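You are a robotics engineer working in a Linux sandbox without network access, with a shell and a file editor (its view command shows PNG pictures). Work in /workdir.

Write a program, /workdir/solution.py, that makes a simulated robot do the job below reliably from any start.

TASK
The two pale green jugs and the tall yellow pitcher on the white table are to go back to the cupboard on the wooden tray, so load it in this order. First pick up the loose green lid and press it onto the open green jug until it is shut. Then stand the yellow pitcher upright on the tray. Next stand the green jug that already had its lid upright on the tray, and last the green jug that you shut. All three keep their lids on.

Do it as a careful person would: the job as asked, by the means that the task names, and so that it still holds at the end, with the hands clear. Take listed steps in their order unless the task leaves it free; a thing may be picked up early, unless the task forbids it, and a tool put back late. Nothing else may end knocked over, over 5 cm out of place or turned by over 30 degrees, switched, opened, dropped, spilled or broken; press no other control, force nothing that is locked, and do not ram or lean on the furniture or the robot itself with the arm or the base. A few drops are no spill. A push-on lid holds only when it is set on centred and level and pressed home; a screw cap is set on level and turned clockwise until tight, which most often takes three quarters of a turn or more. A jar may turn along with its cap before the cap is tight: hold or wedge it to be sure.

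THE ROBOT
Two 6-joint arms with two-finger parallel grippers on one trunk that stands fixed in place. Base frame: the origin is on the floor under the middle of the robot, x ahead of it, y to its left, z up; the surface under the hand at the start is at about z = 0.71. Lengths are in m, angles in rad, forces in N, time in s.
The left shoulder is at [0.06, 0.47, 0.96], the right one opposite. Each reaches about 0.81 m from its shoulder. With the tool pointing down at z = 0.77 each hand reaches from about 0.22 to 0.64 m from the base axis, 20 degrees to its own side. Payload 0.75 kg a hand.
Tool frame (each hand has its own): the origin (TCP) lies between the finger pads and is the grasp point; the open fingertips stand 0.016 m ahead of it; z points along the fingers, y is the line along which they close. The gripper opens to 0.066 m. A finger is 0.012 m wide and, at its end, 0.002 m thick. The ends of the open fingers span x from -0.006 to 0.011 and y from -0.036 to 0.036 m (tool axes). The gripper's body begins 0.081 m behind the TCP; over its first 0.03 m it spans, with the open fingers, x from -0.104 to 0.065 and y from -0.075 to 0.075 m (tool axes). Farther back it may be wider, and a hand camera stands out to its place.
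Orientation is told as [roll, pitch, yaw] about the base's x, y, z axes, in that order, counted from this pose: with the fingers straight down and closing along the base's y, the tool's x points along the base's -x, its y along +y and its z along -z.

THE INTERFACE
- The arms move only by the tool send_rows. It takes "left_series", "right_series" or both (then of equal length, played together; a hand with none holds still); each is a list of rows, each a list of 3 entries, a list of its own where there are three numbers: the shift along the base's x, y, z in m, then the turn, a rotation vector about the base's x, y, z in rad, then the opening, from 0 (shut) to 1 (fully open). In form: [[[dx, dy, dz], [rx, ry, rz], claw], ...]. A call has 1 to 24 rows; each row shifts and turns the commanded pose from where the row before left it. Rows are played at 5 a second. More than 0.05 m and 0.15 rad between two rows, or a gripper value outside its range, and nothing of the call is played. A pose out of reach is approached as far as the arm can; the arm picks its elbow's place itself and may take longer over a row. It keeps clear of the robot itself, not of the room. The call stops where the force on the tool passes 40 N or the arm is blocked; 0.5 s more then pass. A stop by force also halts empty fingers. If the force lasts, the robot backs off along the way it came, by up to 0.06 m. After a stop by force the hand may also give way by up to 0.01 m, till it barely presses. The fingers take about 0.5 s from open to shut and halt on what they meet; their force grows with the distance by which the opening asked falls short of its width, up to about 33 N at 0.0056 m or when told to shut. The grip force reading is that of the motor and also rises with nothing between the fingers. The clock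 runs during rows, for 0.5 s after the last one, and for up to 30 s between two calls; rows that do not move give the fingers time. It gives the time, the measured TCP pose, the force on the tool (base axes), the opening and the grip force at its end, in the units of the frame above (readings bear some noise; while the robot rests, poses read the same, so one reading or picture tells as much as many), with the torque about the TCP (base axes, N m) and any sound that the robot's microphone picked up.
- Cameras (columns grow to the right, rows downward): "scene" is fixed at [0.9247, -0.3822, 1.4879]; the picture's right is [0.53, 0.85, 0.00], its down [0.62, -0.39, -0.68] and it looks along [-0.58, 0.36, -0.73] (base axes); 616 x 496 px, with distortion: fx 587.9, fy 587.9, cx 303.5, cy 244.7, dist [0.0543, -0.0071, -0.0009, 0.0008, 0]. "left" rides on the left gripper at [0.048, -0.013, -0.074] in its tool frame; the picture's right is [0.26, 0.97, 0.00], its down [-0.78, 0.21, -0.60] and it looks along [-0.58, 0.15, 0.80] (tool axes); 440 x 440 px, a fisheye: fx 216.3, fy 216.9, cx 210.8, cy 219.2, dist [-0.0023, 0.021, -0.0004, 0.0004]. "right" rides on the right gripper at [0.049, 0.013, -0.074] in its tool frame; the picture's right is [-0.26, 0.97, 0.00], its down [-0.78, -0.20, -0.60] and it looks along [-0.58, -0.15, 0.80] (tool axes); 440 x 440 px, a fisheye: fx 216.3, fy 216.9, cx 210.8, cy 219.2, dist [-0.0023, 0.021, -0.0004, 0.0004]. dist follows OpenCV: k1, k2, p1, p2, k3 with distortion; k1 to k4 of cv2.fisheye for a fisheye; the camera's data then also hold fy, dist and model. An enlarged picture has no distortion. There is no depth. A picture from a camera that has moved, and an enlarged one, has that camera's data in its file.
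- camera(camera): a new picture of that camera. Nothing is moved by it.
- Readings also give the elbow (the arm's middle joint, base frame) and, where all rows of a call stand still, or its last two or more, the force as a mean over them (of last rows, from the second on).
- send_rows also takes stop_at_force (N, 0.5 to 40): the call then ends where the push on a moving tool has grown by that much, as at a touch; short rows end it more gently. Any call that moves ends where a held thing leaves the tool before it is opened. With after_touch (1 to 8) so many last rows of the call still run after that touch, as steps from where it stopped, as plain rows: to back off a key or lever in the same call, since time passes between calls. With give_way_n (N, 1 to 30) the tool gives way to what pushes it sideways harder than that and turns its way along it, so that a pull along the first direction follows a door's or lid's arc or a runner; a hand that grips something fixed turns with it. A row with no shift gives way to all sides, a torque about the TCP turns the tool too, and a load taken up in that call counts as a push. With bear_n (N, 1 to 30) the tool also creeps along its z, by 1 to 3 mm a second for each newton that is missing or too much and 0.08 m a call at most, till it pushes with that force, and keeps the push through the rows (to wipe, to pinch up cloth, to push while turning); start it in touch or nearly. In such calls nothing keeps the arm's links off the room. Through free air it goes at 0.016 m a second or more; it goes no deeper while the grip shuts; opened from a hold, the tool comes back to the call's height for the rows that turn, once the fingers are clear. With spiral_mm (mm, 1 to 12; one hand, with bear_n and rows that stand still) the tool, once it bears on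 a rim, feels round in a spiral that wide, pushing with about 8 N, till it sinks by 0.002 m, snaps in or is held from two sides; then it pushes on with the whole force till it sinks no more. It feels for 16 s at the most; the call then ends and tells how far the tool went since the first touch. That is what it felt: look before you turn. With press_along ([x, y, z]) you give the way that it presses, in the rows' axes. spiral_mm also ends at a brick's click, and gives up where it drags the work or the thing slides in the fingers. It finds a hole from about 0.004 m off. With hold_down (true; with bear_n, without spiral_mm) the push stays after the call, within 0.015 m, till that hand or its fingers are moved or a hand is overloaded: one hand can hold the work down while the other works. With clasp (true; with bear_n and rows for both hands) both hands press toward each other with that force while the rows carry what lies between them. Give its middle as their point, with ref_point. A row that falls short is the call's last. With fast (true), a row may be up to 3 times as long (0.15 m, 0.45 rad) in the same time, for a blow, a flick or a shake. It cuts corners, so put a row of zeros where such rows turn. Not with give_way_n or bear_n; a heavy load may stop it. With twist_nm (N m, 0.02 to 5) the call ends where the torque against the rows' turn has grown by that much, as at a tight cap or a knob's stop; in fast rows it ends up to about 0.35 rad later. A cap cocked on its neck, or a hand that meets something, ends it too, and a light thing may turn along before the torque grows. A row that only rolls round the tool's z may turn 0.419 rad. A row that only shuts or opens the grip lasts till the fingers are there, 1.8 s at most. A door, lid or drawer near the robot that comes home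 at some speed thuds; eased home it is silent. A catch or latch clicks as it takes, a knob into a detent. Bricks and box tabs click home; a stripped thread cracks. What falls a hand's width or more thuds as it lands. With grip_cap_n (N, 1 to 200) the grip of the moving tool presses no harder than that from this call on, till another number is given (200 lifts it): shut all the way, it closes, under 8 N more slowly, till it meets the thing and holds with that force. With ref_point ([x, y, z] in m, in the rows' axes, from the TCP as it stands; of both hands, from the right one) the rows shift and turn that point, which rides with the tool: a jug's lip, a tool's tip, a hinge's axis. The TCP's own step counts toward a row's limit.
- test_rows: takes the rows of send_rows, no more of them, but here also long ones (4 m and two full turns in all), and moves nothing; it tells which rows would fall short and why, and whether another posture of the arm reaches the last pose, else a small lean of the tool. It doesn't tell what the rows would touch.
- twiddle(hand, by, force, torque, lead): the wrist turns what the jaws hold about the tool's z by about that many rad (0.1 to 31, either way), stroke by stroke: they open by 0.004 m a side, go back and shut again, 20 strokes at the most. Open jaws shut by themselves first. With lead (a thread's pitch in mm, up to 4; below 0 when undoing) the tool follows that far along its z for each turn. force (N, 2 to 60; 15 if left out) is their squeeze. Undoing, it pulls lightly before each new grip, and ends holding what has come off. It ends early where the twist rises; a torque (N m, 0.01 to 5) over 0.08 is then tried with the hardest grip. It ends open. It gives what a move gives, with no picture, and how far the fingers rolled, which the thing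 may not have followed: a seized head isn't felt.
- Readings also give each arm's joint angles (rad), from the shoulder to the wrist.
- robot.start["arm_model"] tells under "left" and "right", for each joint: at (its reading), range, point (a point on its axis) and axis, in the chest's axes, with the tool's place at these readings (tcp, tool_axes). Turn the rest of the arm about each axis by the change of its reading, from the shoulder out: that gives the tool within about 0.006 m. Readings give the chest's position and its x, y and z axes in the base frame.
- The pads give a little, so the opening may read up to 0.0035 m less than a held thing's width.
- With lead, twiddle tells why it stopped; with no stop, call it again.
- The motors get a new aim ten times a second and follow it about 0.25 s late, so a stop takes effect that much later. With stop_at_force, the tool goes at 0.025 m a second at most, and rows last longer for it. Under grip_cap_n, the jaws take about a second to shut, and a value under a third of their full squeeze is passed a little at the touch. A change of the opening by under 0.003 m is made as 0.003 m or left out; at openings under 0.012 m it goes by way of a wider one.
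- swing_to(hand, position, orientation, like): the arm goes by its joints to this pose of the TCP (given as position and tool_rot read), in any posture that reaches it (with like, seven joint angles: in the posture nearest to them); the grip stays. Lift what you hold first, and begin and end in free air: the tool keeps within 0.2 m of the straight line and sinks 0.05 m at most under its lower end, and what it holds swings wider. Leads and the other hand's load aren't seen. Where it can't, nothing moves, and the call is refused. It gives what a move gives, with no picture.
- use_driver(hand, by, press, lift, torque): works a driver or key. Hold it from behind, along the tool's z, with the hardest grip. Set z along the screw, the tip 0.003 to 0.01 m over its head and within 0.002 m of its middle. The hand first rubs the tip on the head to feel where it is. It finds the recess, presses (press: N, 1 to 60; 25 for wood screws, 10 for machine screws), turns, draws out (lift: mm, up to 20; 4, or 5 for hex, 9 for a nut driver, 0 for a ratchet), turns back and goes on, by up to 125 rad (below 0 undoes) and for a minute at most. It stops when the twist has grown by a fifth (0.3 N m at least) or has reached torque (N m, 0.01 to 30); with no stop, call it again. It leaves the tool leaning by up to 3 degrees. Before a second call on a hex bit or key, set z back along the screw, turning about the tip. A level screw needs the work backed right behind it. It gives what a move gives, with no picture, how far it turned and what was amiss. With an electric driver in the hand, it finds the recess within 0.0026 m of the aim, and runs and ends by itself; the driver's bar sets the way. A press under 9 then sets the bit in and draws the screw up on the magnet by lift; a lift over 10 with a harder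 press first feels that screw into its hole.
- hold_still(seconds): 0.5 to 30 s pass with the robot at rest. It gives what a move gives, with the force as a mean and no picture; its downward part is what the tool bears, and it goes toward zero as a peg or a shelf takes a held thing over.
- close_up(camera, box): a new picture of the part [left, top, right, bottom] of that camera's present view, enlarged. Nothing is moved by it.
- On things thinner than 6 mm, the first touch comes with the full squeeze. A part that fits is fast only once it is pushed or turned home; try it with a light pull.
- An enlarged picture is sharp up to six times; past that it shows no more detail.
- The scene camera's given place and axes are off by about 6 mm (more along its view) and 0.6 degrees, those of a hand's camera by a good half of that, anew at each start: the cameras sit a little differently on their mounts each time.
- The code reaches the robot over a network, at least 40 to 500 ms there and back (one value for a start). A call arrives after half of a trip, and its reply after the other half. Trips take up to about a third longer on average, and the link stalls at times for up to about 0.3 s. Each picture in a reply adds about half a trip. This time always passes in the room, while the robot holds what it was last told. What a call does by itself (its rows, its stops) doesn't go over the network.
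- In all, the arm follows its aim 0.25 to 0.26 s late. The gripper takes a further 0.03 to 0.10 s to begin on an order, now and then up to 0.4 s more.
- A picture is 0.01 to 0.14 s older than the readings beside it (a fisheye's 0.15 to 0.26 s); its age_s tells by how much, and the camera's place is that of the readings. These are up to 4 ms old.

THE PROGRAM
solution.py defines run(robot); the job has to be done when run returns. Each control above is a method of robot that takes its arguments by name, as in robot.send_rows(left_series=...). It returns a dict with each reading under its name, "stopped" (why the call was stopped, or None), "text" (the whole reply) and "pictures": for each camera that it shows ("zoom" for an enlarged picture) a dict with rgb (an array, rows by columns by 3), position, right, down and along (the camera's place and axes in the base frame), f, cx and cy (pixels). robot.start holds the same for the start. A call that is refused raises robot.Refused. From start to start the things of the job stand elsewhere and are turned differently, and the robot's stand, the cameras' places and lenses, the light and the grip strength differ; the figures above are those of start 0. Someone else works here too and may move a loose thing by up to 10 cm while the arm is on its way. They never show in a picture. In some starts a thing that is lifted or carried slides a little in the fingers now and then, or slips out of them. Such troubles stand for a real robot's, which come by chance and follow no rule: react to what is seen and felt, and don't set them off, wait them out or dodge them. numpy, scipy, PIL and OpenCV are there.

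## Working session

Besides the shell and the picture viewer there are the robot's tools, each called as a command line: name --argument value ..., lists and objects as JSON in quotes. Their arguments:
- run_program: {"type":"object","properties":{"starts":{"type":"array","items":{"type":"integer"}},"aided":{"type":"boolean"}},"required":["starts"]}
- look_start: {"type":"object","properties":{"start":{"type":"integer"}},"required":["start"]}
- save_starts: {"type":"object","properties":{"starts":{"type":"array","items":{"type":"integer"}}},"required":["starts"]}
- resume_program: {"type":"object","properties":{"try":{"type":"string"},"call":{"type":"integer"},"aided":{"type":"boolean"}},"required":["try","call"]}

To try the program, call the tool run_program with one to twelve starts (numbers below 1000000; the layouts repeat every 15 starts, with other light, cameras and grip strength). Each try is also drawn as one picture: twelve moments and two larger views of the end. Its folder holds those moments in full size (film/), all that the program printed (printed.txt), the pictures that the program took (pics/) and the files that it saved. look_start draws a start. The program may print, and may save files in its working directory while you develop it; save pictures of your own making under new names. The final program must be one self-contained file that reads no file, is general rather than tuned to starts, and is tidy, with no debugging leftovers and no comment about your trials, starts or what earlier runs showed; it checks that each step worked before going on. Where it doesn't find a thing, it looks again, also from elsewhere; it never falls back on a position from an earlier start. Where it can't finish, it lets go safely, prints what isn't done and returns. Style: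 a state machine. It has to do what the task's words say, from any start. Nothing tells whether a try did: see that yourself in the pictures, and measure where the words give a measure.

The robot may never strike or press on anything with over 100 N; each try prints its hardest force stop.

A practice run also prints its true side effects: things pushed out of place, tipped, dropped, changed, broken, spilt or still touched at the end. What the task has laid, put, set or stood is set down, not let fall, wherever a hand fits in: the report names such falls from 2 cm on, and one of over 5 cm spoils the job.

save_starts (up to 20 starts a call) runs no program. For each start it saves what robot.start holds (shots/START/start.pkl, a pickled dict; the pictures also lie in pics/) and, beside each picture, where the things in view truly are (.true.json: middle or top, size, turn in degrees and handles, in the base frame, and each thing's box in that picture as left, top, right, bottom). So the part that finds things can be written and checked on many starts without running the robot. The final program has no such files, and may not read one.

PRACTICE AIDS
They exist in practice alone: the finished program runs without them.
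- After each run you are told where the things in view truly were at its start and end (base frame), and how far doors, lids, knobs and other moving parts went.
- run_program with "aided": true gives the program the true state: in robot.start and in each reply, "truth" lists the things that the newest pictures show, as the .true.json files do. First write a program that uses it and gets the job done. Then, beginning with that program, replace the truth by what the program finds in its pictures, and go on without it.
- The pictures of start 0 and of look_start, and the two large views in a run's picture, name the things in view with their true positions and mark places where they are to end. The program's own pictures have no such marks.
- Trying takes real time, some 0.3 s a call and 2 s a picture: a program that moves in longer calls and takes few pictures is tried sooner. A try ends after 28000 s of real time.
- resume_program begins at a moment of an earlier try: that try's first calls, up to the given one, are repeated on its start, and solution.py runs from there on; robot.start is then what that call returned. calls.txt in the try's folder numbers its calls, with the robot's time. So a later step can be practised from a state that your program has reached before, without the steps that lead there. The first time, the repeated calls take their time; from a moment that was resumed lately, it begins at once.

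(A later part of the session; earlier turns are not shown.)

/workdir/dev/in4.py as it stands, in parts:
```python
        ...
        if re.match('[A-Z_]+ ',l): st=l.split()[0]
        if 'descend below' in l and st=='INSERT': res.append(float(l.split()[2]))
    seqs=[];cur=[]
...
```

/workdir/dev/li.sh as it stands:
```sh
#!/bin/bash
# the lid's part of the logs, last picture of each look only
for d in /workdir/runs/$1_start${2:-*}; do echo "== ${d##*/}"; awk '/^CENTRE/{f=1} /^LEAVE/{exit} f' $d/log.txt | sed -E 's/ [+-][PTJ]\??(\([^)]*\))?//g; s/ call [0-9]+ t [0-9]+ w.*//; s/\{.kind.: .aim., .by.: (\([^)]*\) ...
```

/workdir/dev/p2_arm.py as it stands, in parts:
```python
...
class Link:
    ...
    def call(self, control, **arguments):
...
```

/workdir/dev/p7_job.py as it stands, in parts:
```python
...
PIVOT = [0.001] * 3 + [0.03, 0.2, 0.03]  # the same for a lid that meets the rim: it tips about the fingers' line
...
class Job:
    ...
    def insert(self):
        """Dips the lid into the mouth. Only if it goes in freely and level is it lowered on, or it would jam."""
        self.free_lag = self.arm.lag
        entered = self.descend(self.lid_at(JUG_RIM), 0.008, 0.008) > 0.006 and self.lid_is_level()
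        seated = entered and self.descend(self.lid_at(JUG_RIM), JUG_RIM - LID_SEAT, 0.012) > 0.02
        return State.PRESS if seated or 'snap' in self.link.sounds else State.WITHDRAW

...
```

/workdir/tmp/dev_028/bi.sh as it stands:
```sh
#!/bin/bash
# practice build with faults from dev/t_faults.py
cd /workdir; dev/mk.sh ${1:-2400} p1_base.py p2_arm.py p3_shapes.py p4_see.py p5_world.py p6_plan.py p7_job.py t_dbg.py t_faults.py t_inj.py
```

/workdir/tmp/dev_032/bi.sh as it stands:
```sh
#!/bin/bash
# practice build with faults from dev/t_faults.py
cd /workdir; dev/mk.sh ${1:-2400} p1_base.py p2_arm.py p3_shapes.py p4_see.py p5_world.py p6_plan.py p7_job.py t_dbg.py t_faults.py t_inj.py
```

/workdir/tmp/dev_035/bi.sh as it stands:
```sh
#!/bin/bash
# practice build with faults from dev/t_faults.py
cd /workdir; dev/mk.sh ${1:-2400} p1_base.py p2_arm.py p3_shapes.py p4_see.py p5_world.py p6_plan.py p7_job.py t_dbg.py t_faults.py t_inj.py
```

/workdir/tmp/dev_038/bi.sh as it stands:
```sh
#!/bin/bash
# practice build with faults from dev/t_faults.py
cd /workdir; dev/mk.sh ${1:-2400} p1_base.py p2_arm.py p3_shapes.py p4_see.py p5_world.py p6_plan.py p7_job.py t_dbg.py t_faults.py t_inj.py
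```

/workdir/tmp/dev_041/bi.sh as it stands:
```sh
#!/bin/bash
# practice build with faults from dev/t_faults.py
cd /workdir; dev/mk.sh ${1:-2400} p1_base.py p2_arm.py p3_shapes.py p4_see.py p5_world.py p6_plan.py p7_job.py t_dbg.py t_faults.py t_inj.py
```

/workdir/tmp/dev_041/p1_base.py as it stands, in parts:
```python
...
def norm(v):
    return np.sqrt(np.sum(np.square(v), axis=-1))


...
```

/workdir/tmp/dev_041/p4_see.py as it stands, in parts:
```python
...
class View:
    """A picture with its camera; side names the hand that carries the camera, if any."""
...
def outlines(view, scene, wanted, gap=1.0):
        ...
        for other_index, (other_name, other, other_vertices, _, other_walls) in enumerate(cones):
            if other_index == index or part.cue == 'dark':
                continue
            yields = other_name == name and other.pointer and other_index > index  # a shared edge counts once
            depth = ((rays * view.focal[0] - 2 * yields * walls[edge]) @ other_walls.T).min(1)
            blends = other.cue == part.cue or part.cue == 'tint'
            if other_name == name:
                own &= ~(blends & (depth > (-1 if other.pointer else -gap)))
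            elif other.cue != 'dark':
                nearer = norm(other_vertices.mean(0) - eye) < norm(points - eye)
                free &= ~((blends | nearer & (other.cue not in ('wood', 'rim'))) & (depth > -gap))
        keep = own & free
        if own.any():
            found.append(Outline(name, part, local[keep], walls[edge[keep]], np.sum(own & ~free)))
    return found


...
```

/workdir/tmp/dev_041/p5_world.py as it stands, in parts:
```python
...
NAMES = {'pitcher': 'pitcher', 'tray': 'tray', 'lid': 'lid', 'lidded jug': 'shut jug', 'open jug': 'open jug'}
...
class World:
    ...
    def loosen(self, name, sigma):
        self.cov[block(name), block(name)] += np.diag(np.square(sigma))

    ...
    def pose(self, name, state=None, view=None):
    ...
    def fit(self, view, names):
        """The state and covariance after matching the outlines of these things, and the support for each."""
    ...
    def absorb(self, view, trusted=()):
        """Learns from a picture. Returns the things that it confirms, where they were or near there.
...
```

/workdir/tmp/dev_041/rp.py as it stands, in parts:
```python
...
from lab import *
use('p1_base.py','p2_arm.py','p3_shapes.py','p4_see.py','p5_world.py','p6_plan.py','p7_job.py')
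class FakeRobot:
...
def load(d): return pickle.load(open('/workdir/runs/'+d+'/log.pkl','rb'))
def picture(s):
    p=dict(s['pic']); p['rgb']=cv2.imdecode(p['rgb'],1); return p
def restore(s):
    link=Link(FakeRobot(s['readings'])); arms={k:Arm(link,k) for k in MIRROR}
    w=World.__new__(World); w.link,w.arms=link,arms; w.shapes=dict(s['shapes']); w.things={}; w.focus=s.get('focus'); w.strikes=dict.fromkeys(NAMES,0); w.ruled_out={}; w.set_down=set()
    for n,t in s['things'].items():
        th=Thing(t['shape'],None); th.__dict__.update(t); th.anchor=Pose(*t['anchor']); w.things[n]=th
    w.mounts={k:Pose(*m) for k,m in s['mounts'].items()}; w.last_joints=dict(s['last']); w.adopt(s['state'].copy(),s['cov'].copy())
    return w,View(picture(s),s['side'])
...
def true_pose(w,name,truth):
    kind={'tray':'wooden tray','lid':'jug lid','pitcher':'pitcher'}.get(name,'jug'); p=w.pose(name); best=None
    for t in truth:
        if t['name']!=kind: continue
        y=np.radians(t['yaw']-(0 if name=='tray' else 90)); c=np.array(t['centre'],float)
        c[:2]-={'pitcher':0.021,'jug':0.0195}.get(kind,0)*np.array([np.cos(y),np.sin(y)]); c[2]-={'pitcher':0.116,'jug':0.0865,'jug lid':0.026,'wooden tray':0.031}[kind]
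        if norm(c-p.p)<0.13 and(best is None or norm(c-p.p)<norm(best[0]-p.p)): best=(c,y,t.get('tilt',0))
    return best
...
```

run_program --starts '[142857,3002,3017,3015,3022,5007,5012,271516,6001,6002,6007,333347]' --aided true

```text
start 142857: the program ran to its end; ended at 144 s after 126 calls; force stops 0; side effects: none; picture: runs/044_start142857/film.png
truly, at the start (base frame, m): jug middle [0.43, -0.333, 0.797], turned -90.0 degrees; pitcher middle [0.639, -0.323, 0.826], turned -90.0 degrees; tray top [0.54, -0.103, 0.719], turned 0.0 degrees; jug middle [0.414, 0.158, 0.797], turned 8.0 degrees; jug lid middle [0.411, 0.177, 0.882], turned 8.0 degrees; jug lid middle [0.48, -0.103, 0.745], turned -90.0 degrees; pitcher lid middle [0.66, -0.323, 0.938], turned -90.0 degrees; wooden tray middle [0.54, -0.103, 0.741], turned 0.0 degrees
truly, at the end (base frame, m): jug middle [0.428, -0.335, 0.797], turned -90.0 degrees; pitcher middle [0.639, -0.323, 0.826], turned -90.0 degrees; tray top [0.54, -0.103, 0.719], turned 0.0 degrees; jug middle [0.414, 0.158, 0.797], turned 8.0 degrees; jug lid middle [0.447, -0.335, 0.882], turned -68.0 degrees
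Not done: stand the pitcher on the tray
Not done: stand the jug that had its lid on the tray
Not done: stand the jug that was open on the tray

start 3002: the program ran to its end; ended at 234 s after 190 calls; force stops 0; side effects: none; picture: runs/044_start3002/film.png
truly, at the start (base frame, m): jug middle [0.338, -0.14, 0.797], turned -135.0 degrees; pitcher middle [0.493, -0.281, 0.826], turned -135.0 degrees; tray top [0.578, -0.055, 0.719], turned -45.0 degrees; jug middle [0.661, 0.242, 0.797], turned -34.0 degrees; pitcher lid middle [0.508, -0.295, 0.938], turned -135.0 degrees; jug lid middle [0.536, -0.013, 0.745], turned -135.0 degrees
truly, at the end (base frame, m): jug middle [0.337, -0.141, 0.797], turned -135.0 degrees; pitcher middle [0.493, -0.281, 0.826], turned -135.0 degrees; tray top [0.578, -0.055, 0.719], turned -45.0 degrees; jug middle [0.661, 0.242, 0.797], turned -34.0 degrees; pitcher lid middle [0.508, -0.295, 0.938], turned -135.0 degrees
Not done: stand the pitcher on the tray
Not done: stand the jug that had its lid on the tray
Not done: stand the jug that was open on the tray

start 3017: the program ran to its end; ended at 165 s after 141 calls; force stops 0; side effects: none; picture: runs/044_start3017/film.png
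truly, at the start (base frame, m): jug middle [0.338, -0.14, 0.797], turned -135.0 degrees; pitcher middle [0.493, -0.281, 0.826], turned -135.0 degrees; tray top [0.578, -0.055, 0.719], turned -45.0 degrees; jug middle [0.662, 0.242, 0.797], turned -34.0 degrees; pitcher lid middle [0.508, -0.296, 0.938], turned -135.0 degrees; jug lid middle [0.536, -0.013, 0.745], turned -135.0 degrees; jug lid middle [0.672, 0.258, 0.882], turned -34.0 degrees; wooden tray middle [0.578, -0.055, 0.741], turned -45.0 degrees
truly, at the end (base frame, m): jug middle [0.339, -0.138, 0.797], turned -137.0 degrees; pitcher middle [0.493, -0.281, 0.826], turned -135.0 degrees; tray top [0.578, -0.055, 0.719], turned -45.0 degrees; jug middle [0.662, 0.242, 0.797], turned -34.0 degrees; pitcher lid middle [0.508, -0.296, 0.938], turned -135.0 degrees
Not done: stand the pitcher on the tray
Not done: stand the jug that had its lid on the tray
Not done: stand the jug that was open on the tray

start 3015: the program ran to its end; ended at 138 s after 116 calls; force stops 0; side effects: none; picture: runs/044_start3015/film.png
truly, at the start (base frame, m): jug middle [0.381, -0.235, 0.797], turned -90.0 degrees; pitcher middle [0.589, -0.225, 0.826], turned -90.0 degrees; tray top [0.49, -0.005, 0.719], turned 0.0 degrees; jug middle [0.349, 0.243, 0.797], turned 164.0 degrees; jug lid middle [0.344, 0.224, 0.882], turned 164.0 degrees; jug lid middle [0.43, -0.005, 0.745], turned -90.0 degrees; wooden tray middle [0.49, -0.005, 0.741], turned 0.0 degrees; pitcher lid middle [0.61, -0.225, 0.938], turned -90.0 degrees
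truly, at the end (base frame, m): jug middle [0.389, -0.231, 0.797], turned -92.0 degrees; pitcher middle [0.589, -0.225, 0.826], turned -90.0 degrees; tray top [0.49, -0.005, 0.719], turned 0.0 degrees; jug middle [0.349, 0.243, 0.797], turned 164.0 degrees; jug lid middle [0.344, 0.224, 0.882], turned 164.0 degrees; jug lid middle [0.408, -0.231, 0.882], turned -56.0 degrees
Not done: stand the pitcher on the tray
Not done: stand the jug that had its lid on the tray
Not done: stand the jug that was open on the tray

start 3022: the program ran to its end; ended at 164 s after 139 calls; force stops 0; side effects: none; picture: runs/044_start3022/film.png
truly, at the start (base frame, m): jug middle [0.302, -0.095, 0.797], turned -135.0 degrees; pitcher middle [0.456, -0.235, 0.826], turned -135.0 degrees; tray top [0.542, -0.01, 0.719], turned -45.0 degrees; jug middle [0.611, 0.333, 0.797], turned 129.0 degrees; pitcher lid middle [0.471, -0.25, 0.938], turned -135.0 degrees; jug lid middle [0.596, 0.32, 0.882], turned 129.0 degrees; jug lid middle [0.499, 0.033, 0.745], turned -135.0 degrees; wooden tray middle [0.542, -0.01, 0.741], turned -45.0 degrees
truly, at the end (base frame, m): jug middle [0.303, -0.096, 0.797], turned -134.0 degrees; pitcher middle [0.456, -0.235, 0.826], turned -135.0 degrees; tray top [0.542, -0.01, 0.719], turned -45.0 degrees; jug middle [0.611, 0.333, 0.797], turned 129.0 degrees; pitcher lid middle [0.471, -0.25, 0.938], turned -135.0 degrees
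Not done: stand the pitcher on the tray
Not done: stand the jug that had its lid on the tray
Not done: stand the jug that was open on the tray

start 5007: the program ran to its end; ended at 224 s after 210 calls; force stops 0; side effects: none; picture: runs/044_start5007/film.png
truly, at the start (base frame, m): jug middle [0.431, -0.333, 0.797], turned -90.0 degrees; pitcher middle [0.639, -0.323, 0.826], turned -90.0 degrees; tray top [0.54, -0.103, 0.719], turned 0.0 degrees; jug middle [0.414, 0.158, 0.797], turned 8.0 degrees; jug lid middle [0.411, 0.177, 0.882], turned 8.0 degrees; jug lid middle [0.48, -0.103, 0.745], turned -90.0 degrees; pitcher lid middle [0.66, -0.323, 0.938], turned -90.0 degrees; wooden tray middle [0.54, -0.103, 0.741], turned 0.0 degrees
truly, at the end (base frame, m): jug middle [0.433, -0.331, 0.797], turned -90.0 degrees; pitcher middle [0.639, -0.323, 0.826], turned -90.0 degrees; tray top [0.54, -0.103, 0.719], turned 0.0 degrees; jug middle [0.414, 0.158, 0.797], turned 8.0 degrees; jug lid middle [0.452, -0.331, 0.882], turned -63.0 degrees
centre: the open jug is not where it was
Not done: stand the pitcher on the tray
Not done: stand the jug that had its lid on the tray
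Not done: stand the jug that was open on the tray

start 5012: the program ran to its end; ended at 648 s after 457 calls; force stops 0; side effects: none; picture: runs/044_start5012/film.png
truly, at the start (base frame, m): jug middle [0.338, -0.14, 0.797], turned -135.0 degrees; pitcher middle [0.493, -0.281, 0.826], turned -135.0 degrees; tray top [0.578, -0.055, 0.719], turned -45.0 degrees; jug middle [0.661, 0.242, 0.797], turned -34.0 degrees; pitcher lid middle [0.508, -0.295, 0.938], turned -135.0 degrees; jug lid middle [0.536, -0.013, 0.745], turned -135.0 degrees; wooden tray middle [0.578, -0.055, 0.741], turned -45.0 degrees
truly, at the end (base frame, m): jug middle [0.341, -0.142, 0.797], turned -137.0 degrees; pitcher middle [0.493, -0.281, 0.826], turned -135.0 degrees; tray top [0.578, -0.055, 0.719], turned -45.0 degrees; jug middle [0.661, 0.242, 0.797], turned -34.0 degrees; pitcher lid middle [0.508, -0.295, 0.938], turned -135.0 degrees
withdraw: the lid does not go into the jug
Not done: stand the pitcher on the tray
Not done: stand the jug that had its lid on the tray
Not done: stand the jug that was open on the tray

start 271516: the program ran to its end; ended at 226 s after 173 calls; force stops 0; side effects: none; picture: runs/044_start271516/film.png
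truly, at the start (base frame, m): jug middle [0.431, -0.374, 0.797], turned -90.0 degrees; pitcher middle [0.639, -0.364, 0.826], turned -90.0 degrees; tray top [0.54, -0.144, 0.719], turned 0.0 degrees; jug middle [0.402, 0.113, 0.797], turned 146.0 degrees; jug lid middle [0.391, 0.097, 0.882], turned 146.0 degrees; jug lid middle [0.48, -0.144, 0.745], turned -90.0 degrees; pitcher lid middle [0.66, -0.364, 0.938], turned -90.0 degrees; wooden tray middle [0.54, -0.144, 0.741], turned 0.0 degrees
truly, at the end (base frame, m): jug middle [0.43, -0.373, 0.797], turned -91.0 degrees; pitcher middle [0.639, -0.364, 0.826], turned -90.0 degrees; tray top [0.54, -0.144, 0.719], turned 0.0 degrees; jug middle [0.402, 0.113, 0.797], turned 146.0 degrees; jug lid middle [0.45, -0.373, 0.882], turned -73.0 degrees
Not done: stand the pitcher on the tray
Not done: stand the jug that had its lid on the tray
Not done: stand the jug that was open on the tray

start 6001: the program ran to its end; ended at 104 s after 82 calls; force stops 0; side effects: none; picture: runs/044_start6001/film.png
truly, at the start (base frame, m): jug middle [0.43, -0.374, 0.797], turned -90.0 degrees; pitcher middle [0.639, -0.364, 0.826], turned -90.0 degrees; jug middle [0.402, 0.113, 0.797], turned 146.0 degrees; jug lid middle [0.391, 0.097, 0.882], turned 146.0 degrees; jug lid middle [0.48, -0.144, 0.745], turned -90.0 degrees; pitcher lid middle [0.66, -0.364, 0.938], turned -90.0 degrees; wooden tray middle [0.54, -0.144, 0.741], turned 0.0 degrees
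truly, at the end (base frame, m): jug middle [0.43, -0.374, 0.797], turned -90.0 degrees; pitcher middle [0.639, -0.364, 0.826], turned -90.0 degrees; tray top [0.54, -0.144, 0.719], turned 0.0 degrees; jug middle [0.402, 0.113, 0.797], turned 146.0 degrees; jug lid middle [0.449, -0.374, 0.882], turned -75.0 degrees
Not done: stand the pitcher on the tray
Not done: stand the jug that had its lid on the tray
Not done: stand the jug that was open on the tray

start 6002: the program ran to its end; ended at 122 s after 85 calls; force stops 0; side effects: none; picture: runs/044_start6002/film.png
truly, at the start (base frame, m): jug middle [0.338, -0.14, 0.797], turned -135.0 degrees; pitcher middle [0.493, -0.281, 0.826], turned -135.0 degrees; tray top [0.578, -0.055, 0.719], turned -45.0 degrees; jug middle [0.662, 0.242, 0.797], turned -34.0 degrees; pitcher lid middle [0.508, -0.296, 0.938], turned -135.0 degrees; jug lid middle [0.536, -0.013, 0.745], turned -135.0 degrees; wooden tray middle [0.578, -0.055, 0.741], turned -45.0 degrees
truly, at the end (base frame, m): jug middle [0.336, -0.136, 0.797], turned -135.0 degrees; pitcher middle [0.493, -0.281, 0.826], turned -135.0 degrees; tray top [0.578, -0.055, 0.719], turned -45.0 degrees; jug middle [0.662, 0.242, 0.797], turned -34.0 degrees; pitcher lid middle [0.508, -0.296, 0.938], turned -135.0 degrees
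Not done: stand the pitcher on the tray
Not done: stand the jug that had its lid on the tray
Not done: stand the jug that was open on the tray

start 6007: the program ran to its end; ended at 134 s after 89 calls; force stops 0; side effects: none; picture: runs/044_start6007/film.png
truly, at the start (base frame, m): jug middle [0.302, -0.095, 0.797], turned -135.0 degrees; pitcher middle [0.456, -0.235, 0.826], turned -135.0 degrees; tray top [0.542, -0.01, 0.719], turned -45.0 degrees; jug middle [0.611, 0.333, 0.797], turned 129.0 degrees; pitcher lid middle [0.471, -0.25, 0.938], turned -135.0 degrees; jug lid middle [0.499, 0.033, 0.745], turned -135.0 degrees; wooden tray middle [0.542, -0.01, 0.741], turned -45.0 degrees; jug lid middle [0.596, 0.32, 0.882], turned 129.0 degrees
truly, at the end (base frame, m): jug middle [0.301, -0.093, 0.797], turned -135.0 degrees; pitcher middle [0.456, -0.235, 0.826], turned -135.0 degrees; tray top [0.542, -0.01, 0.719], turned -45.0 degrees; jug middle [0.611, 0.333, 0.797], turned 129.0 degrees; pitcher lid middle [0.471, -0.25, 0.938], turned -135.0 degrees
Not done: stand the pitcher on the tray
Not done: stand the jug that had its lid on the tray
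Not done: stand the jug that was open on the tray

start 333347: the program ran to its end; ended at 116 s after 82 calls; force stops 0; side effects: none; picture: runs/044_start333347/film.png
truly, at the start (base frame, m): jug middle [0.338, -0.14, 0.797], turned -135.0 degrees; pitcher middle [0.493, -0.281, 0.826], turned -135.0 degrees; tray top [0.578, -0.055, 0.719], turned -45.0 degrees; jug middle [0.662, 0.242, 0.797], turned -34.0 degrees; pitcher lid middle [0.508, -0.296, 0.938], turned -135.0 degrees; jug lid middle [0.536, -0.013, 0.745], turned -135.0 degrees; wooden tray middle [0.578, -0.055, 0.741], turned -45.0 degrees
truly, at the end (base frame, m): jug middle [0.338, -0.14, 0.797], turned -135.0 degrees; pitcher middle [0.493, -0.281, 0.826], turned -135.0 degrees; tray top [0.578, -0.055, 0.719], turned -45.0 degrees; jug middle [0.662, 0.242, 0.797], turned -34.0 degrees; pitcher lid middle [0.508, -0.296, 0.938], turned -135.0 degrees
Not done: stand the pitcher on the tray
Not done: stand the jug that had its lid on the tray
Not done: stand the jug that was open on the tray
```

```bash
cd /workdir; cp tmp/final_039.py solution.py; dev/li.sh 044 | grep -E "^(==|INSERT|WITHDRAW|BRING|PRESS|[a-z])" | sed -E 's/ z-?[0-9.]+//g; s/ [+-]O(\([^)]*\))?//g; s/descend below/d/g; s/ strain /\//g; s/ lid / /; s/\+L\([-0-9. ]+ (t[0-9./]+) [-0-9]+\)/\1/g; s/ call.*//' | tr '\n' ' ' | sed 's/== /\n/g'
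```

```text
044_start142857 INSERT INJECT (3, 0) d 12.3/2.9  t8.1/10.0 WITHDRAW  t14.4/10.0 INSERT INJECT (-3, 0) d 3.8/9.6 WITHDRAW  t4.3/4.0 INSERT d 7.6/3.5  t2.4/1.0 d 24.7/5.5 PRESS heard snap 
044_start271516 INSERT INJECT (-3, 0) d 8.3/9.0  t8.1/8.0 WITHDRAW  t10.1/9.0 INSERT INJECT (3, 0) d 10.2/4.0  t7.8/9.0 WITHDRAW  t17.4/10.0 INSERT INJECT (3, 0) d 11.8/3.2  t11.0/12.0 WITHDRAW  t20.5/12.0 INSERT d 8.5/-0.4  t0.3/1.0 d 26.3/0.1 PRESS heard snap 
044_start3002 INSERT INJECT (-3, 0) d 6.3/6.9  t6.1/6.0 WITHDRAW  t1.0/6.0 INSERT INJECT (-4, 0) d 2.4/14.3 WITHDRAW  t1.5/2.0 INSERT d 4.2/19.6 WITHDRAW  t2.8/3.0 INSERT d 0.8/11.8 WITHDRAW  t0.2/1.0 INSERT d 7.5/-2.3  t1.5/1.0 d 24.8/-1.1 PRESS heard snap 
044_start3015 INSERT INJECT (-2.5, 2.5) d 2.1/9.4 WITHDRAW  t3.2/3.0 INSERT INJECT (-3, -2) d 9.8/5.1  t7.7/9.0 WITHDRAW  t9.5/9.0? INSERT d 7.3/-1.0  t1.2/2.0? d 24.9/3.1 PRESS heard snap 
044_start3017 INSERT INJECT (-4, 0) d 0.9/21.4 WITHDRAW  t1.0/0.0 INSERT INJECT (-4, 0) d 0.9/20.0 WITHDRAW  t1.2/0.0 INSERT d 7.2/8.6  t0.3/1.0 d 25.7/0.7 PRESS heard snap 
044_start3022 INSERT INJECT (-3, 0) d 0.5/11.7 WITHDRAW  t1.4/1.0 INSERT INJECT (2.5, -2.5) d 3.5/18.2 WITHDRAW  t3.2/4.0 INSERT d 7.1/-6.9  t0.4/0.0 d 25.9/5.2 PRESS heard snap 
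044_start333347 INSERT d 7.3/-0.5  t0.1/1.0 d 24.9/0.5 PRESS heard snap 
044_start5007 INSERT INJECT (-5, 0) d 7.4/5.8  t10.8/12.0 WITHDRAW  t13.5/13.0 INSERT INJECT (-5, 0) d 2.3/9.7 WITHDRAW  t3.8/3.0 centre: the open jug is not where it was BRING  t1.7/1.0 INSERT d 7.3/0.9  t0.2/2.0 d 25.1/1.2 PRESS heard snap 
044_start5012 INSERT INJECT (0, 3) d 1.2/10.8 WITHDRAW  t1.7/2.0 INSERT INJECT (-3, 0) d 9.6/0.8  -L(-2.2 -2.4 t0.1/0.0 -7) WITHDRAW  -L(-1.6 -4.2 t6.7/0.0 -9) INSERT d 10.4/3.8  -L(-2.0 -2.9 t0.5/1.0 -7) WITHDRAW  -L(-1.3 -6.3 t7.5/1.0 -9) INSERT d 1.9/18.8 WITHDRAW  t2.0/2.0 INSERT d 1.4/9.2 WITHDRAW  t0.9/1.0 INSERT d 3.8/10.5 WITHDRAW  t2.6/3.0 INSERT d 9.1/0.6  -L(-1.7 -4.3 t0.5/0.0 -7) WITHDRAW  -L(-2.0 -4.5 t6.5/1.0 -8) withdraw: the does not go into the jug BRING  t0.7/1.0 INSERT d 7.9/1.0  -L(-2.9 -3.6 t0.1/1.0 -6) WITHDRAW  t4.1/1.0 INSERT d 7.5/8.2  -L(-2.5 -4.3 t0.2/0.0 -7) WITHDRAW  -L(-1.9 -4.1 t4.5/1.0 -9) INSERT d 3.0/6.2 WITHDRAW  t2.9/3.0 INSERT d 8.7/-5.1  t0.6/1.0 d 25.6/2.7 PRESS heard snap 
044_start6001 INSERT d 7.9/1.2  t0.9/0.0 d 25.3/0.1 PRESS heard snap 
044_start6002 INSERT d 7.9/3.3  t0.6/0.0 d 26.4/-0.6 PRESS heard snap 
044_start6007 INSERT d 8.0/7.4  t0.3/0.0 d 25.4/0.2 PRESS heard snap 
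```

```bash
cd /workdir; for s in 5012 271516; do awk '/^INSERT/{c++} c>=2&&c<4' runs/044_start$s/log.txt | sed -E 's/ [+-][PTJ]\??(\([^)]*\))?//g' | head -16 | cut -c1-110; done; cd dev; python3 - <<'E'
from rp import *
import re
ims=[]
for d,c in (('044_start5012',2),('044_start271516',3)):
    S,T=load(d); ks=[k for k,s in enumerate(S) if s['step']=='insert']; k=ks[0] if '5012' in d else ks[2]
    for j in (0,2,3):
        im=cv2.imread('/workdir/runs/%s/o%03d.jpg'%(d,k+j)); 
        if j!=2: im=im[:300,70:370]
        ims.append(cv2.resize(im,(520,520),interpolation=cv2.INTER_CUBIC))
cv2.imwrite('/workdir/tmp/a.png',np.vstack([np.hstack(ims[:3]),np.hstack(ims[3:])]))
E
```

```text
INSERT lid call 81 t 133 w 0.0092
   INJECT {'kind': 'aim', 'by': (-3, 0), 'done': 1}
   descend below 9.6 strain 0.8
  o034 left 0.8s -L(-2.2 -2.4 z-0.5 t0.1/0.0 -7) +O(-2.6 -1.9 -0)
WITHDRAW lid call 89 t 146 w 0.0092
  o035 scene 0.4s +L(-1.7 -4.8 z3.4 t6.9/0.0 -7) +O(-2.7 -2.1 -0)
  o036 scene 0.3s +L(-1.6 -4.2 z2.8 t6.7/0.0 -9) +O(-2.5 -2.2 -1)
  o037 left 0.8s -L(-1.6 -4.2 z2.8 t6.7/0.0 -9) +O(-2.5 -2.2 -1)
CENTRE lid call 94 t 155 w 0.0092
  o038 scene 0.4s +L(-3.3 -3.6 z2.4 t5.5/7.0 -7) +O(-3.1 -2.2 -0)
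  o039 scene 0.4s +L(-2.6 -2.1 z2.6 t6.4/7.0 -8) +O(-2.5 -2.1 -1)
  o040 left 0.4s +L(-3.4 -0.0 z-0.4 t6.9/7.0 -7) +O(-1.9 -2.4 -1)
  o041 scene 0.4s +L(-2.4 -3.5 z0.0 t0.3/0.0 -7) +O(-2.1 -2.5 -0)
  o042 scene 0.4s +L(-2.1 -4.0 z-0.4 t0.5/0.0 -7) +O(-2.0 -2.5 -1)
  o043 left 0.4s +L(-1.0 -3.9 z-0.6 t0.2/0.0 -7) +O(-1.9 -2.5 -1)
INSERT lid call 104 t 166 w 0.0092
INSERT lid call 80 t 117 w 0.0092
   INJECT {'kind': 'aim', 'by': (3, 0), 'done': 1}
   descend below 10.2 strain 4.0
  o038 right 0.6s +L(-1.6 0.3 z-0.3 t7.8/9.0 -7) -O
WITHDRAW lid call 90 t 128 w 0.0092
  o039 scene 0.5s +L(-9.3 0.7 z1.4 t16.7/10.0 -7) +O(6.8 4.0 -0)
  o040 scene 1.1s +L(-9.3 0.3 z1.1 t19.9/10.0 -8) -O
  o041 right 0.4s +L(-6.2 -0.1 z0.7 t17.4/10.0 -7) -O
CENTRE lid call 95 t 137 w 0.0092
  o042 scene 0.5s +L(6.2 2.3 z0.1 t7.0/8.0 -8) +O(2.9 2.2 2)
  o043 scene 0.4s +L(7.9 2.5 z2.1 t8.4/8.0 -9) +O(1.5 2.6 2)
  o044 right 0.4s +L(5.9 2.6 z-2.0 t8.8/8.0 -8) +O(1.5 2.5 2)
  o045 scene 0.4s +L(1.9 1.7 z-1.0 t0.2/1.0 -8) +O(1.6 2.5 2)
  o046 scene 0.4s +L(2.3 2.1 z-1.1 t0.4/1.0 -8) +O(1.4 2.4 2)
  o047 right 0.4s +L(1.0 1.7 z-1.1 t0.1/1.0 -7) +O(1.4 2.5 2)
INSERT lid call 113 t 154 w 0.0092
```

View /workdir/tmp/a.png

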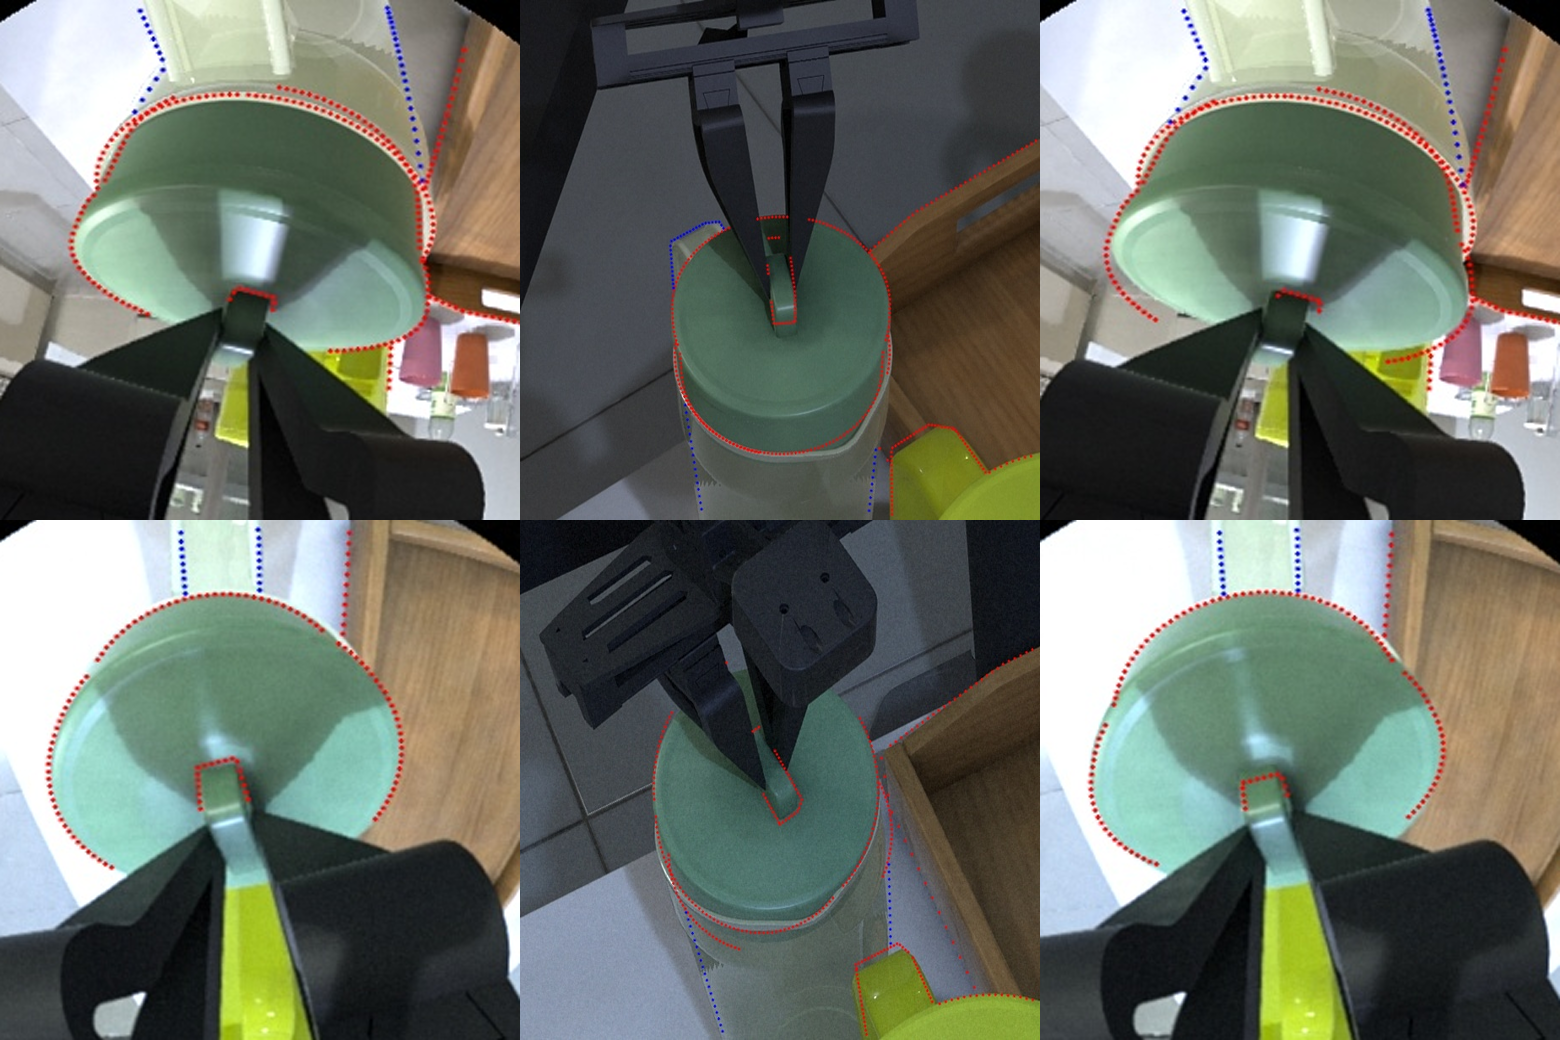

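```bash
cd /workdir; python3 - <<'E'
import sys; sys.path.insert(0,'dev'); from ed import sub
sub('p4_see.py',("""            elif other.cue != 'dark':
                nearer""","""            elif other.cue == 'rim' and name == 'lid':  # what has dipped into the jug shows no clear edge
                offsets = points - other_vertices.mean(0)
                own &= (offsets[:, 2] > 0.003) | (norm(offsets[:, :2]) > 0.06)
            elif other.cue != 'dark':
                nearer"""))
E
cd dev; cat > in5.py <<'E'
from rp import *
import glob
from multiprocessing import Pool
def one(d):
    S,T=load(d); out=[]; w=None
    for k,s in enumerate(S):
        if s['step'] not in('insert','withdraw'): w=None; continue
        first=S[k-1]['step']!=s['step']
        if w is None: w,v=restore(s); out.append('|')
        else:
            v=View(picture(s),s['side']); w.link.readings.update(s['readings'])
            if first: w.loosen('lid',PIVOT)
        seen=w.absorb(v,set(NAMES)-{'lid'} if s['step']=='insert' else ())
        if s['side']:
            t=true_pose(w,'lid',s['truth']); o=true_pose(w,'open jug',s['truth']); sh=w.fit(v,['lid'])[2].get('lid')
            rel=((w.pose('lid').p-t[0])-(w.pose('open jug').p-o[0]))*1e3
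            out.append('%s%s%.1f/%d[%.2f](%.0f %.0f)'%(s['step'][0],'+' if 'lid' in seen else '-',np.degrees(w.pose('lid').tilt),t[2],sh[0],rel[0],rel[1]))
    return d[9:]+' '+' '.join(out)
with Pool(2) as p:
    for r in p.map(one,sorted(x.split('/')[-1] for x in glob.glob('/workdir/runs/044*'))): print(r)
E
python3 in5.py
```

```text
142857 | i+7.3/10[0.97](-8 -2) w+8.0/10[0.97](-8 -5) | w+3.6/4[0.99](3 3) | i+0.6/1[0.98](-0 0)
271516 | i+8.1/8[0.97](4 6) w+9.8/9[0.98](4 8) | i+7.8/9[0.98](-7 -5) w+10.0/10[0.98](-9 -4) | i+11.0/12[0.90](-12 -2) w+11.9/12[0.89](-12 -1) | i+0.9/1[1.00](-0 -0)
3002 | i+6.1/6[0.93](-0 -3) w+6.3/6[0.92](-0 -1) | w+1.7/2[0.93](-0 -1) | w+2.9/3[0.98](0 0) | w+0.5/1[0.96](-1 -0) | i+2.2/1[0.97](2 -2)
3015 | w+2.9/3[0.97](0 2) | i+7.3/9[0.97](8 1) w+9.2/9[0.99](1 1) | i+1.2/2[0.99](-1 -0)
3017 | w+0.5/0[0.93](1 1) | w+0.7/0[0.92](-0 -0) | i+0.4/1[0.96](-0 -1)
3022 | w+0.7/1[0.98](-1 1) | w+3.2/4[1.00](-1 1) | i+0.5/0[1.00](-1 1)
333347 | i+0.2/1[0.98](-0 0)
5007 | i+10.8/12[0.95](9 4) w+13.8/13[0.97](11 5) | w+3.3/3[0.94](1 0) | i+0.2/2[0.98](1 -1)
5012 | w+1.7/2[0.91](-0 1) | i+0.6/0[0.91](0 -1) w+0.3/0[0.94](1 -0) | i+0.6/1[0.89](0 0) w+0.2/1[0.95](1 -1) | w+1.8/2[0.92](0 -0) | w+1.1/1[0.96](1 -0) | w+2.7/3[0.92](1 -1) | i+0.9/0[0.94](1 -2) w+0.7/1[0.93](0 0) | i+0.5/1[0.91](0 -1) w+0.2/1[0.93](2 -1) | i+0.6/0[0.95](1 -1) w+0.2/1[0.95](2 -0) | w+2.8/3[0.94](0 -1) | i+0.8/1[0.97](-0 -2)
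6001 | i+0.9/0[0.94](-1 1)
6002 | i+0.8/0[0.95](1 1)
6007 | i+0.5/0[0.99](-0 0)
```

```bash
cd /workdir; cat > dev/t_faults.py <<'E'
aim=lambda *b:[dict(kind='aim',by=x) for x in b]+[dict(kind='lidonly')]
INJ={
142857:aim((3,0),(3,0),(-3,0)),
3002:aim((-3,0),(-2.5,0),(3,0)),
5007:aim((-5,0),(3,0),(-3,0)),
5012:aim((-3,0),(0,3),(2.5,0)),
271516:aim((-3,0),(3,0),(3,0)),
6005:aim((-3,1),(3,-1),(-2.5,0)),
6011:aim((-2.5,0),(2.5,0),(0,-3)),
5004:aim((3,0),(-3,0),(2,2)),
}
E
cat > dev/li2.sh <<'E'
/workdir/dev/li.sh $1 | grep -E "^(==|INSERT|WITHDRAW|BRING|PRESS|[a-z])" | sed -E 's/ z-?[0-9.]+//g; s/ [+-]O\??(\([^)]*\))?//g; s/descend below/d/g; s/ strain /\//g; s/ lid / /; s/\+L\([-0-9. ]+ (t[0-9./]+) [-0-9]+\)/\1/g; s/ call.*//; s/INSERT/I/; s/WITHDRAW/W/; s/INJECT//' | tr '\n' ' ' | tr -s ' ' | sed 's/== /\n/g'; echo
E
chmod +x dev/li2.sh; dev/bi.sh
```

```text
built
```

run_program --starts '[142857,3002,5007,5012,271516,6005,6011,5004]' --aided true

```text
start 142857: the program ran to its end; ended at 149 s after 136 calls; force stops 0; side effects: none; picture: runs/045_start142857/film.png
truly, at the start (base frame, m): jug middle [0.43, -0.333, 0.797], turned -90.0 degrees; pitcher middle [0.639, -0.323, 0.826], turned -90.0 degrees; tray top [0.54, -0.103, 0.719], turned 0.0 degrees; jug middle [0.414, 0.158, 0.797], turned 8.0 degrees; jug lid middle [0.411, 0.177, 0.882], turned 8.0 degrees; jug lid middle [0.48, -0.103, 0.745], turned -90.0 degrees; pitcher lid middle [0.66, -0.323, 0.938], turned -90.0 degrees; wooden tray middle [0.54, -0.103, 0.741], turned 0.0 degrees
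truly, at the end (base frame, m): jug middle [0.427, -0.335, 0.797], turned -91.0 degrees; pitcher middle [0.639, -0.323, 0.826], turned -90.0 degrees; tray top [0.54, -0.103, 0.719], turned 0.0 degrees; jug middle [0.414, 0.158, 0.797], turned 8.0 degrees; jug lid middle [0.447, -0.335, 0.882], turned -66.0 degrees
Not done: stand the pitcher on the tray
Not done: stand the jug that had its lid on the tray
Not done: stand the jug that was open on the tray

start 3002: the program ran to its end; ended at 253 s after 217 calls; force stops 0; side effects: none; picture: runs/045_start3002/film.png
truly, at the start (base frame, m): jug middle [0.338, -0.14, 0.797], turned -135.0 degrees; pitcher middle [0.493, -0.281, 0.826], turned -135.0 degrees; tray top [0.578, -0.055, 0.719], turned -45.0 degrees; jug middle [0.661, 0.242, 0.797], turned -34.0 degrees; pitcher lid middle [0.508, -0.295, 0.938], turned -135.0 degrees; jug lid middle [0.536, -0.013, 0.745], turned -135.0 degrees
truly, at the end (base frame, m): jug middle [0.339, -0.139, 0.797], turned -136.0 degrees; pitcher middle [0.493, -0.281, 0.826], turned -135.0 degrees; tray top [0.578, -0.055, 0.719], turned -45.0 degrees; jug middle [0.661, 0.242, 0.797], turned -34.0 degrees; pitcher lid middle [0.508, -0.295, 0.938], turned -135.0 degrees
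Not done: stand the pitcher on the tray
Not done: stand the jug that had its lid on the tray
Not done: stand the jug that was open on the tray

start 5007: the program ran to its end; ended at 125 s after 123 calls; force stops 0; side effects: none; picture: runs/045_start5007/film.png
truly, at the start (base frame, m): jug middle [0.431, -0.333, 0.797], turned -90.0 degrees; pitcher middle [0.639, -0.323, 0.826], turned -90.0 degrees; tray top [0.54, -0.103, 0.719], turned 0.0 degrees; jug middle [0.414, 0.158, 0.797], turned 8.0 degrees; jug lid middle [0.411, 0.177, 0.882], turned 8.0 degrees; jug lid middle [0.48, -0.103, 0.745], turned -90.0 degrees; pitcher lid middle [0.66, -0.323, 0.938], turned -90.0 degrees; wooden tray middle [0.54, -0.103, 0.741], turned 0.0 degrees
truly, at the end (base frame, m): jug middle [0.435, -0.332, 0.797], turned -89.0 degrees; pitcher middle [0.639, -0.323, 0.826], turned -90.0 degrees; tray top [0.54, -0.103, 0.719], turned 0.0 degrees; jug middle [0.414, 0.158, 0.797], turned 8.0 degrees; jug lid middle [0.455, -0.332, 0.882], turned -81.0 degrees
Not done: stand the pitcher on the tray
Not done: stand the jug that had its lid on the tray
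Not done: stand the jug that was open on the tray

start 5012: the program ran to its end; ended at 162 s after 98 calls; force stops 0; side effects: none; picture: runs/045_start5012/film.png
truly, at the start (base frame, m): jug middle [0.338, -0.14, 0.797], turned -135.0 degrees; pitcher middle [0.493, -0.281, 0.826], turned -135.0 degrees; tray top [0.578, -0.055, 0.719], turned -45.0 degrees; jug middle [0.661, 0.242, 0.797], turned -34.0 degrees; pitcher lid middle [0.508, -0.295, 0.938], turned -135.0 degrees; jug lid middle [0.536, -0.013, 0.745], turned -135.0 degrees; wooden tray middle [0.578, -0.055, 0.741], turned -45.0 degrees
truly, at the end (base frame, m): jug middle [0.338, -0.137, 0.797], turned -134.0 degrees; pitcher middle [0.493, -0.281, 0.826], turned -135.0 degrees; tray top [0.578, -0.055, 0.719], turned -45.0 degrees; jug middle [0.661, 0.242, 0.797], turned -34.0 degrees; pitcher lid middle [0.508, -0.295, 0.938], turned -135.0 degrees
Not done: stand the pitcher on the tray
Not done: stand the jug that had its lid on the tray
Not done: stand the jug that was open on the tray

start 271516: the program ran to its end; ended at 231 s after 195 calls; force stops 0; side effects: none; picture: runs/045_start271516/film.png
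truly, at the start (base frame, m): jug middle [0.431, -0.374, 0.797], turned -90.0 degrees; pitcher middle [0.639, -0.364, 0.826], turned -90.0 degrees; tray top [0.54, -0.144, 0.719], turned 0.0 degrees; jug middle [0.402, 0.113, 0.797], turned 146.0 degrees; jug lid middle [0.391, 0.097, 0.882], turned 146.0 degrees; jug lid middle [0.48, -0.144, 0.745], turned -90.0 degrees; pitcher lid middle [0.66, -0.364, 0.938], turned -90.0 degrees; wooden tray middle [0.54, -0.144, 0.741], turned 0.0 degrees
truly, at the end (base frame, m): jug middle [0.439, -0.371, 0.797], turned -91.0 degrees; pitcher middle [0.639, -0.364, 0.826], turned -90.0 degrees; tray top [0.54, -0.144, 0.719], turned 0.0 degrees; jug middle [0.402, 0.113, 0.797], turned 146.0 degrees; jug lid middle [0.459, -0.371, 0.882], turned -73.0 degrees
Not done: stand the pitcher on the tray
Not done: stand the jug that had its lid on the tray
Not done: stand the jug that was open on the tray

start 6005: the program ran to its end; ended at 184 s after 154 calls; force stops 0; side effects: none; picture: runs/045_start6005/film.png
truly, at the start (base frame, m): jug middle [0.431, -0.39, 0.797], turned -90.0 degrees; pitcher middle [0.639, -0.38, 0.826], turned -90.0 degrees; tray top [0.54, -0.16, 0.719], turned 0.0 degrees; jug middle [0.422, 0.143, 0.797], turned 143.0 degrees; jug lid middle [0.41, 0.127, 0.882], turned 143.0 degrees; pitcher lid middle [0.66, -0.38, 0.938], turned -90.0 degrees; jug lid middle [0.48, -0.16, 0.745], turned -90.0 degrees; wooden tray middle [0.54, -0.16, 0.741], turned 0.0 degrees
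truly, at the end (base frame, m): jug middle [0.433, -0.389, 0.797], turned -90.0 degrees; pitcher middle [0.639, -0.38, 0.826], turned -90.0 degrees; tray top [0.54, -0.16, 0.719], turned 0.0 degrees; jug middle [0.422, 0.143, 0.797], turned 143.0 degrees; jug lid middle [0.453, -0.389, 0.882], turned -76.0 degrees
Not done: stand the pitcher on the tray
Not done: stand the jug that had its lid on the tray
Not done: stand the jug that was open on the tray

start 6011: the program ran to its end; ended at 139 s after 91 calls; force stops 0; side effects: none; picture: runs/045_start6011/film.png
truly, at the start (base frame, m): jug middle [0.296, -0.101, 0.797], turned -135.0 degrees; pitcher middle [0.45, -0.241, 0.826], turned -135.0 degrees; tray top [0.536, -0.015, 0.719], turned -45.0 degrees; jug middle [0.692, 0.332, 0.797], turned 111.0 degrees; pitcher lid middle [0.465, -0.256, 0.938], turned -135.0 degrees; jug lid middle [0.494, 0.027, 0.745], turned -135.0 degrees; wooden tray middle [0.536, -0.015, 0.741], turned -45.0 degrees; jug lid middle [0.674, 0.325, 0.882], turned 111.0 degrees
truly, at the end (base frame, m): jug middle [0.296, -0.1, 0.797], turned -135.0 degrees; pitcher middle [0.45, -0.241, 0.826], turned -135.0 degrees; tray top [0.536, -0.015, 0.719], turned -45.0 degrees; jug middle [0.692, 0.332, 0.797], turned 111.0 degrees; pitcher lid middle [0.465, -0.256, 0.938], turned -135.0 degrees
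Not done: stand the pitcher on the tray
Not done: stand the jug that had its lid on the tray
Not done: stand the jug that was open on the tray

start 5004: the program ran to its end; ended at 293 s after 219 calls; force stops 0; side effects: none; picture: runs/045_start5004/film.png
truly, at the start (base frame, m): jug middle [0.43, -0.394, 0.797], turned -90.0 degrees; pitcher middle [0.639, -0.384, 0.826], turned -90.0 degrees; tray top [0.54, -0.164, 0.719], turned 0.0 degrees; jug middle [0.393, 0.135, 0.797], turned -132.0 degrees; jug lid middle [0.407, 0.122, 0.882], turned -132.0 degrees; pitcher lid middle [0.66, -0.384, 0.938], turned -90.0 degrees; jug lid middle [0.48, -0.164, 0.745], turned -90.0 degrees; wooden tray middle [0.54, -0.164, 0.741], turned 0.0 degrees
truly, at the end (base frame, m): jug middle [0.435, -0.39, 0.797], turned -88.0 degrees; pitcher middle [0.639, -0.384, 0.826], turned -90.0 degrees; tray top [0.54, -0.164, 0.719], turned 0.0 degrees; jug middle [0.393, 0.135, 0.797], turned -132.0 degrees; jug lid middle [0.454, -0.389, 0.882], turned -78.0 degrees
Not done: stand the pitcher on the tray
Not done: stand the jug that had its lid on the tray
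Not done: stand the jug that was open on the tray
```

```bash
cd /workdir; cp tmp/final_039.py solution.py; dev/li2.sh 045
```

```text
045_start142857 I (3, 0) d 3.2/9.5 W t0.4/5.0 I (3, 0) d 12.4/-0.8 t7.7/10.0 W t8.7/10.0 I (-3, 0) d 7.0/0.0 t0.5/1.0 d 25.2/0.0 PRESS heard snap 
045_start271516 I (-3, 0) d 9.2/8.4 t9.6/10.0 W t10.6/10.0 I (3, 0) d 11.9/5.6 t5.4/7.0 W t7.2/7.0 I (3, 0) d 12.2/-0.6 t6.6/8.0 W t8.2/8.0 I d 7.9/-1.9 t0.4/1.0 d 25.5/0.5 PRESS heard snap 
045_start3002 I (-3, 0) d 1.7/17.9 W t1.8/2.0 I (-2.5, 0) d 2.1/18.8 W t1.3/1.0 I (3, 0) d 6.1/8.5 t4.5/5.0 W t4.6/5.0 I d 7.7/4.7 t6.2/6.0 W t6.6/6.0 I d 8.9/-2.8 t0.4/1.0 d 24.9/1.4 PRESS heard snap 
045_start5004 I (3, 0) d 2.5/11.8 W t3.3/4.0 I (-3, 0) d 1.3/8.5 W t1.1/0.0 I (2, 2) d 3.0/14.1 W t2.7/3.0 I d 5.9/11.1 W t6.8/6.0 I d 12.8/0.6 t8.3/9.0 W t8.7/9.0 I d 8.5/1.1 t1.1/1.0 d 25.9/-0.3 PRESS heard snap 
045_start5007 I (-5, 0) d 14.7/0.3 t5.1/5.0 W t4.8/4.0 I (3, 0) d 3.1/6.9 W t2.8/3.0 I (-3, 0) d 8.6/1.0 t0.7/3.0 d 26.1/-0.2 PRESS heard snap 
045_start5012 I (-3, 0) d 8.9/7.6 t0.6/1.0 d 25.6/1.4 PRESS heard snap 
045_start6005 I (-3, 1) d 3.0/11.1 W t2.2/2.0 I (3, -1) d 6.2/9.0 t5.7/8.0 W t7.0/8.0 I (-2.5, 0) d 2.1/7.2 W t3.0/3.0 I d 8.0/0.3 t1.4/0.0 d 25.1/1.0 PRESS heard snap 
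045_start6011 I (-2.5, 0) d 7.2/1.6 t0.1/1.0 d 25.8/-0.2 PRESS heard snap 
```

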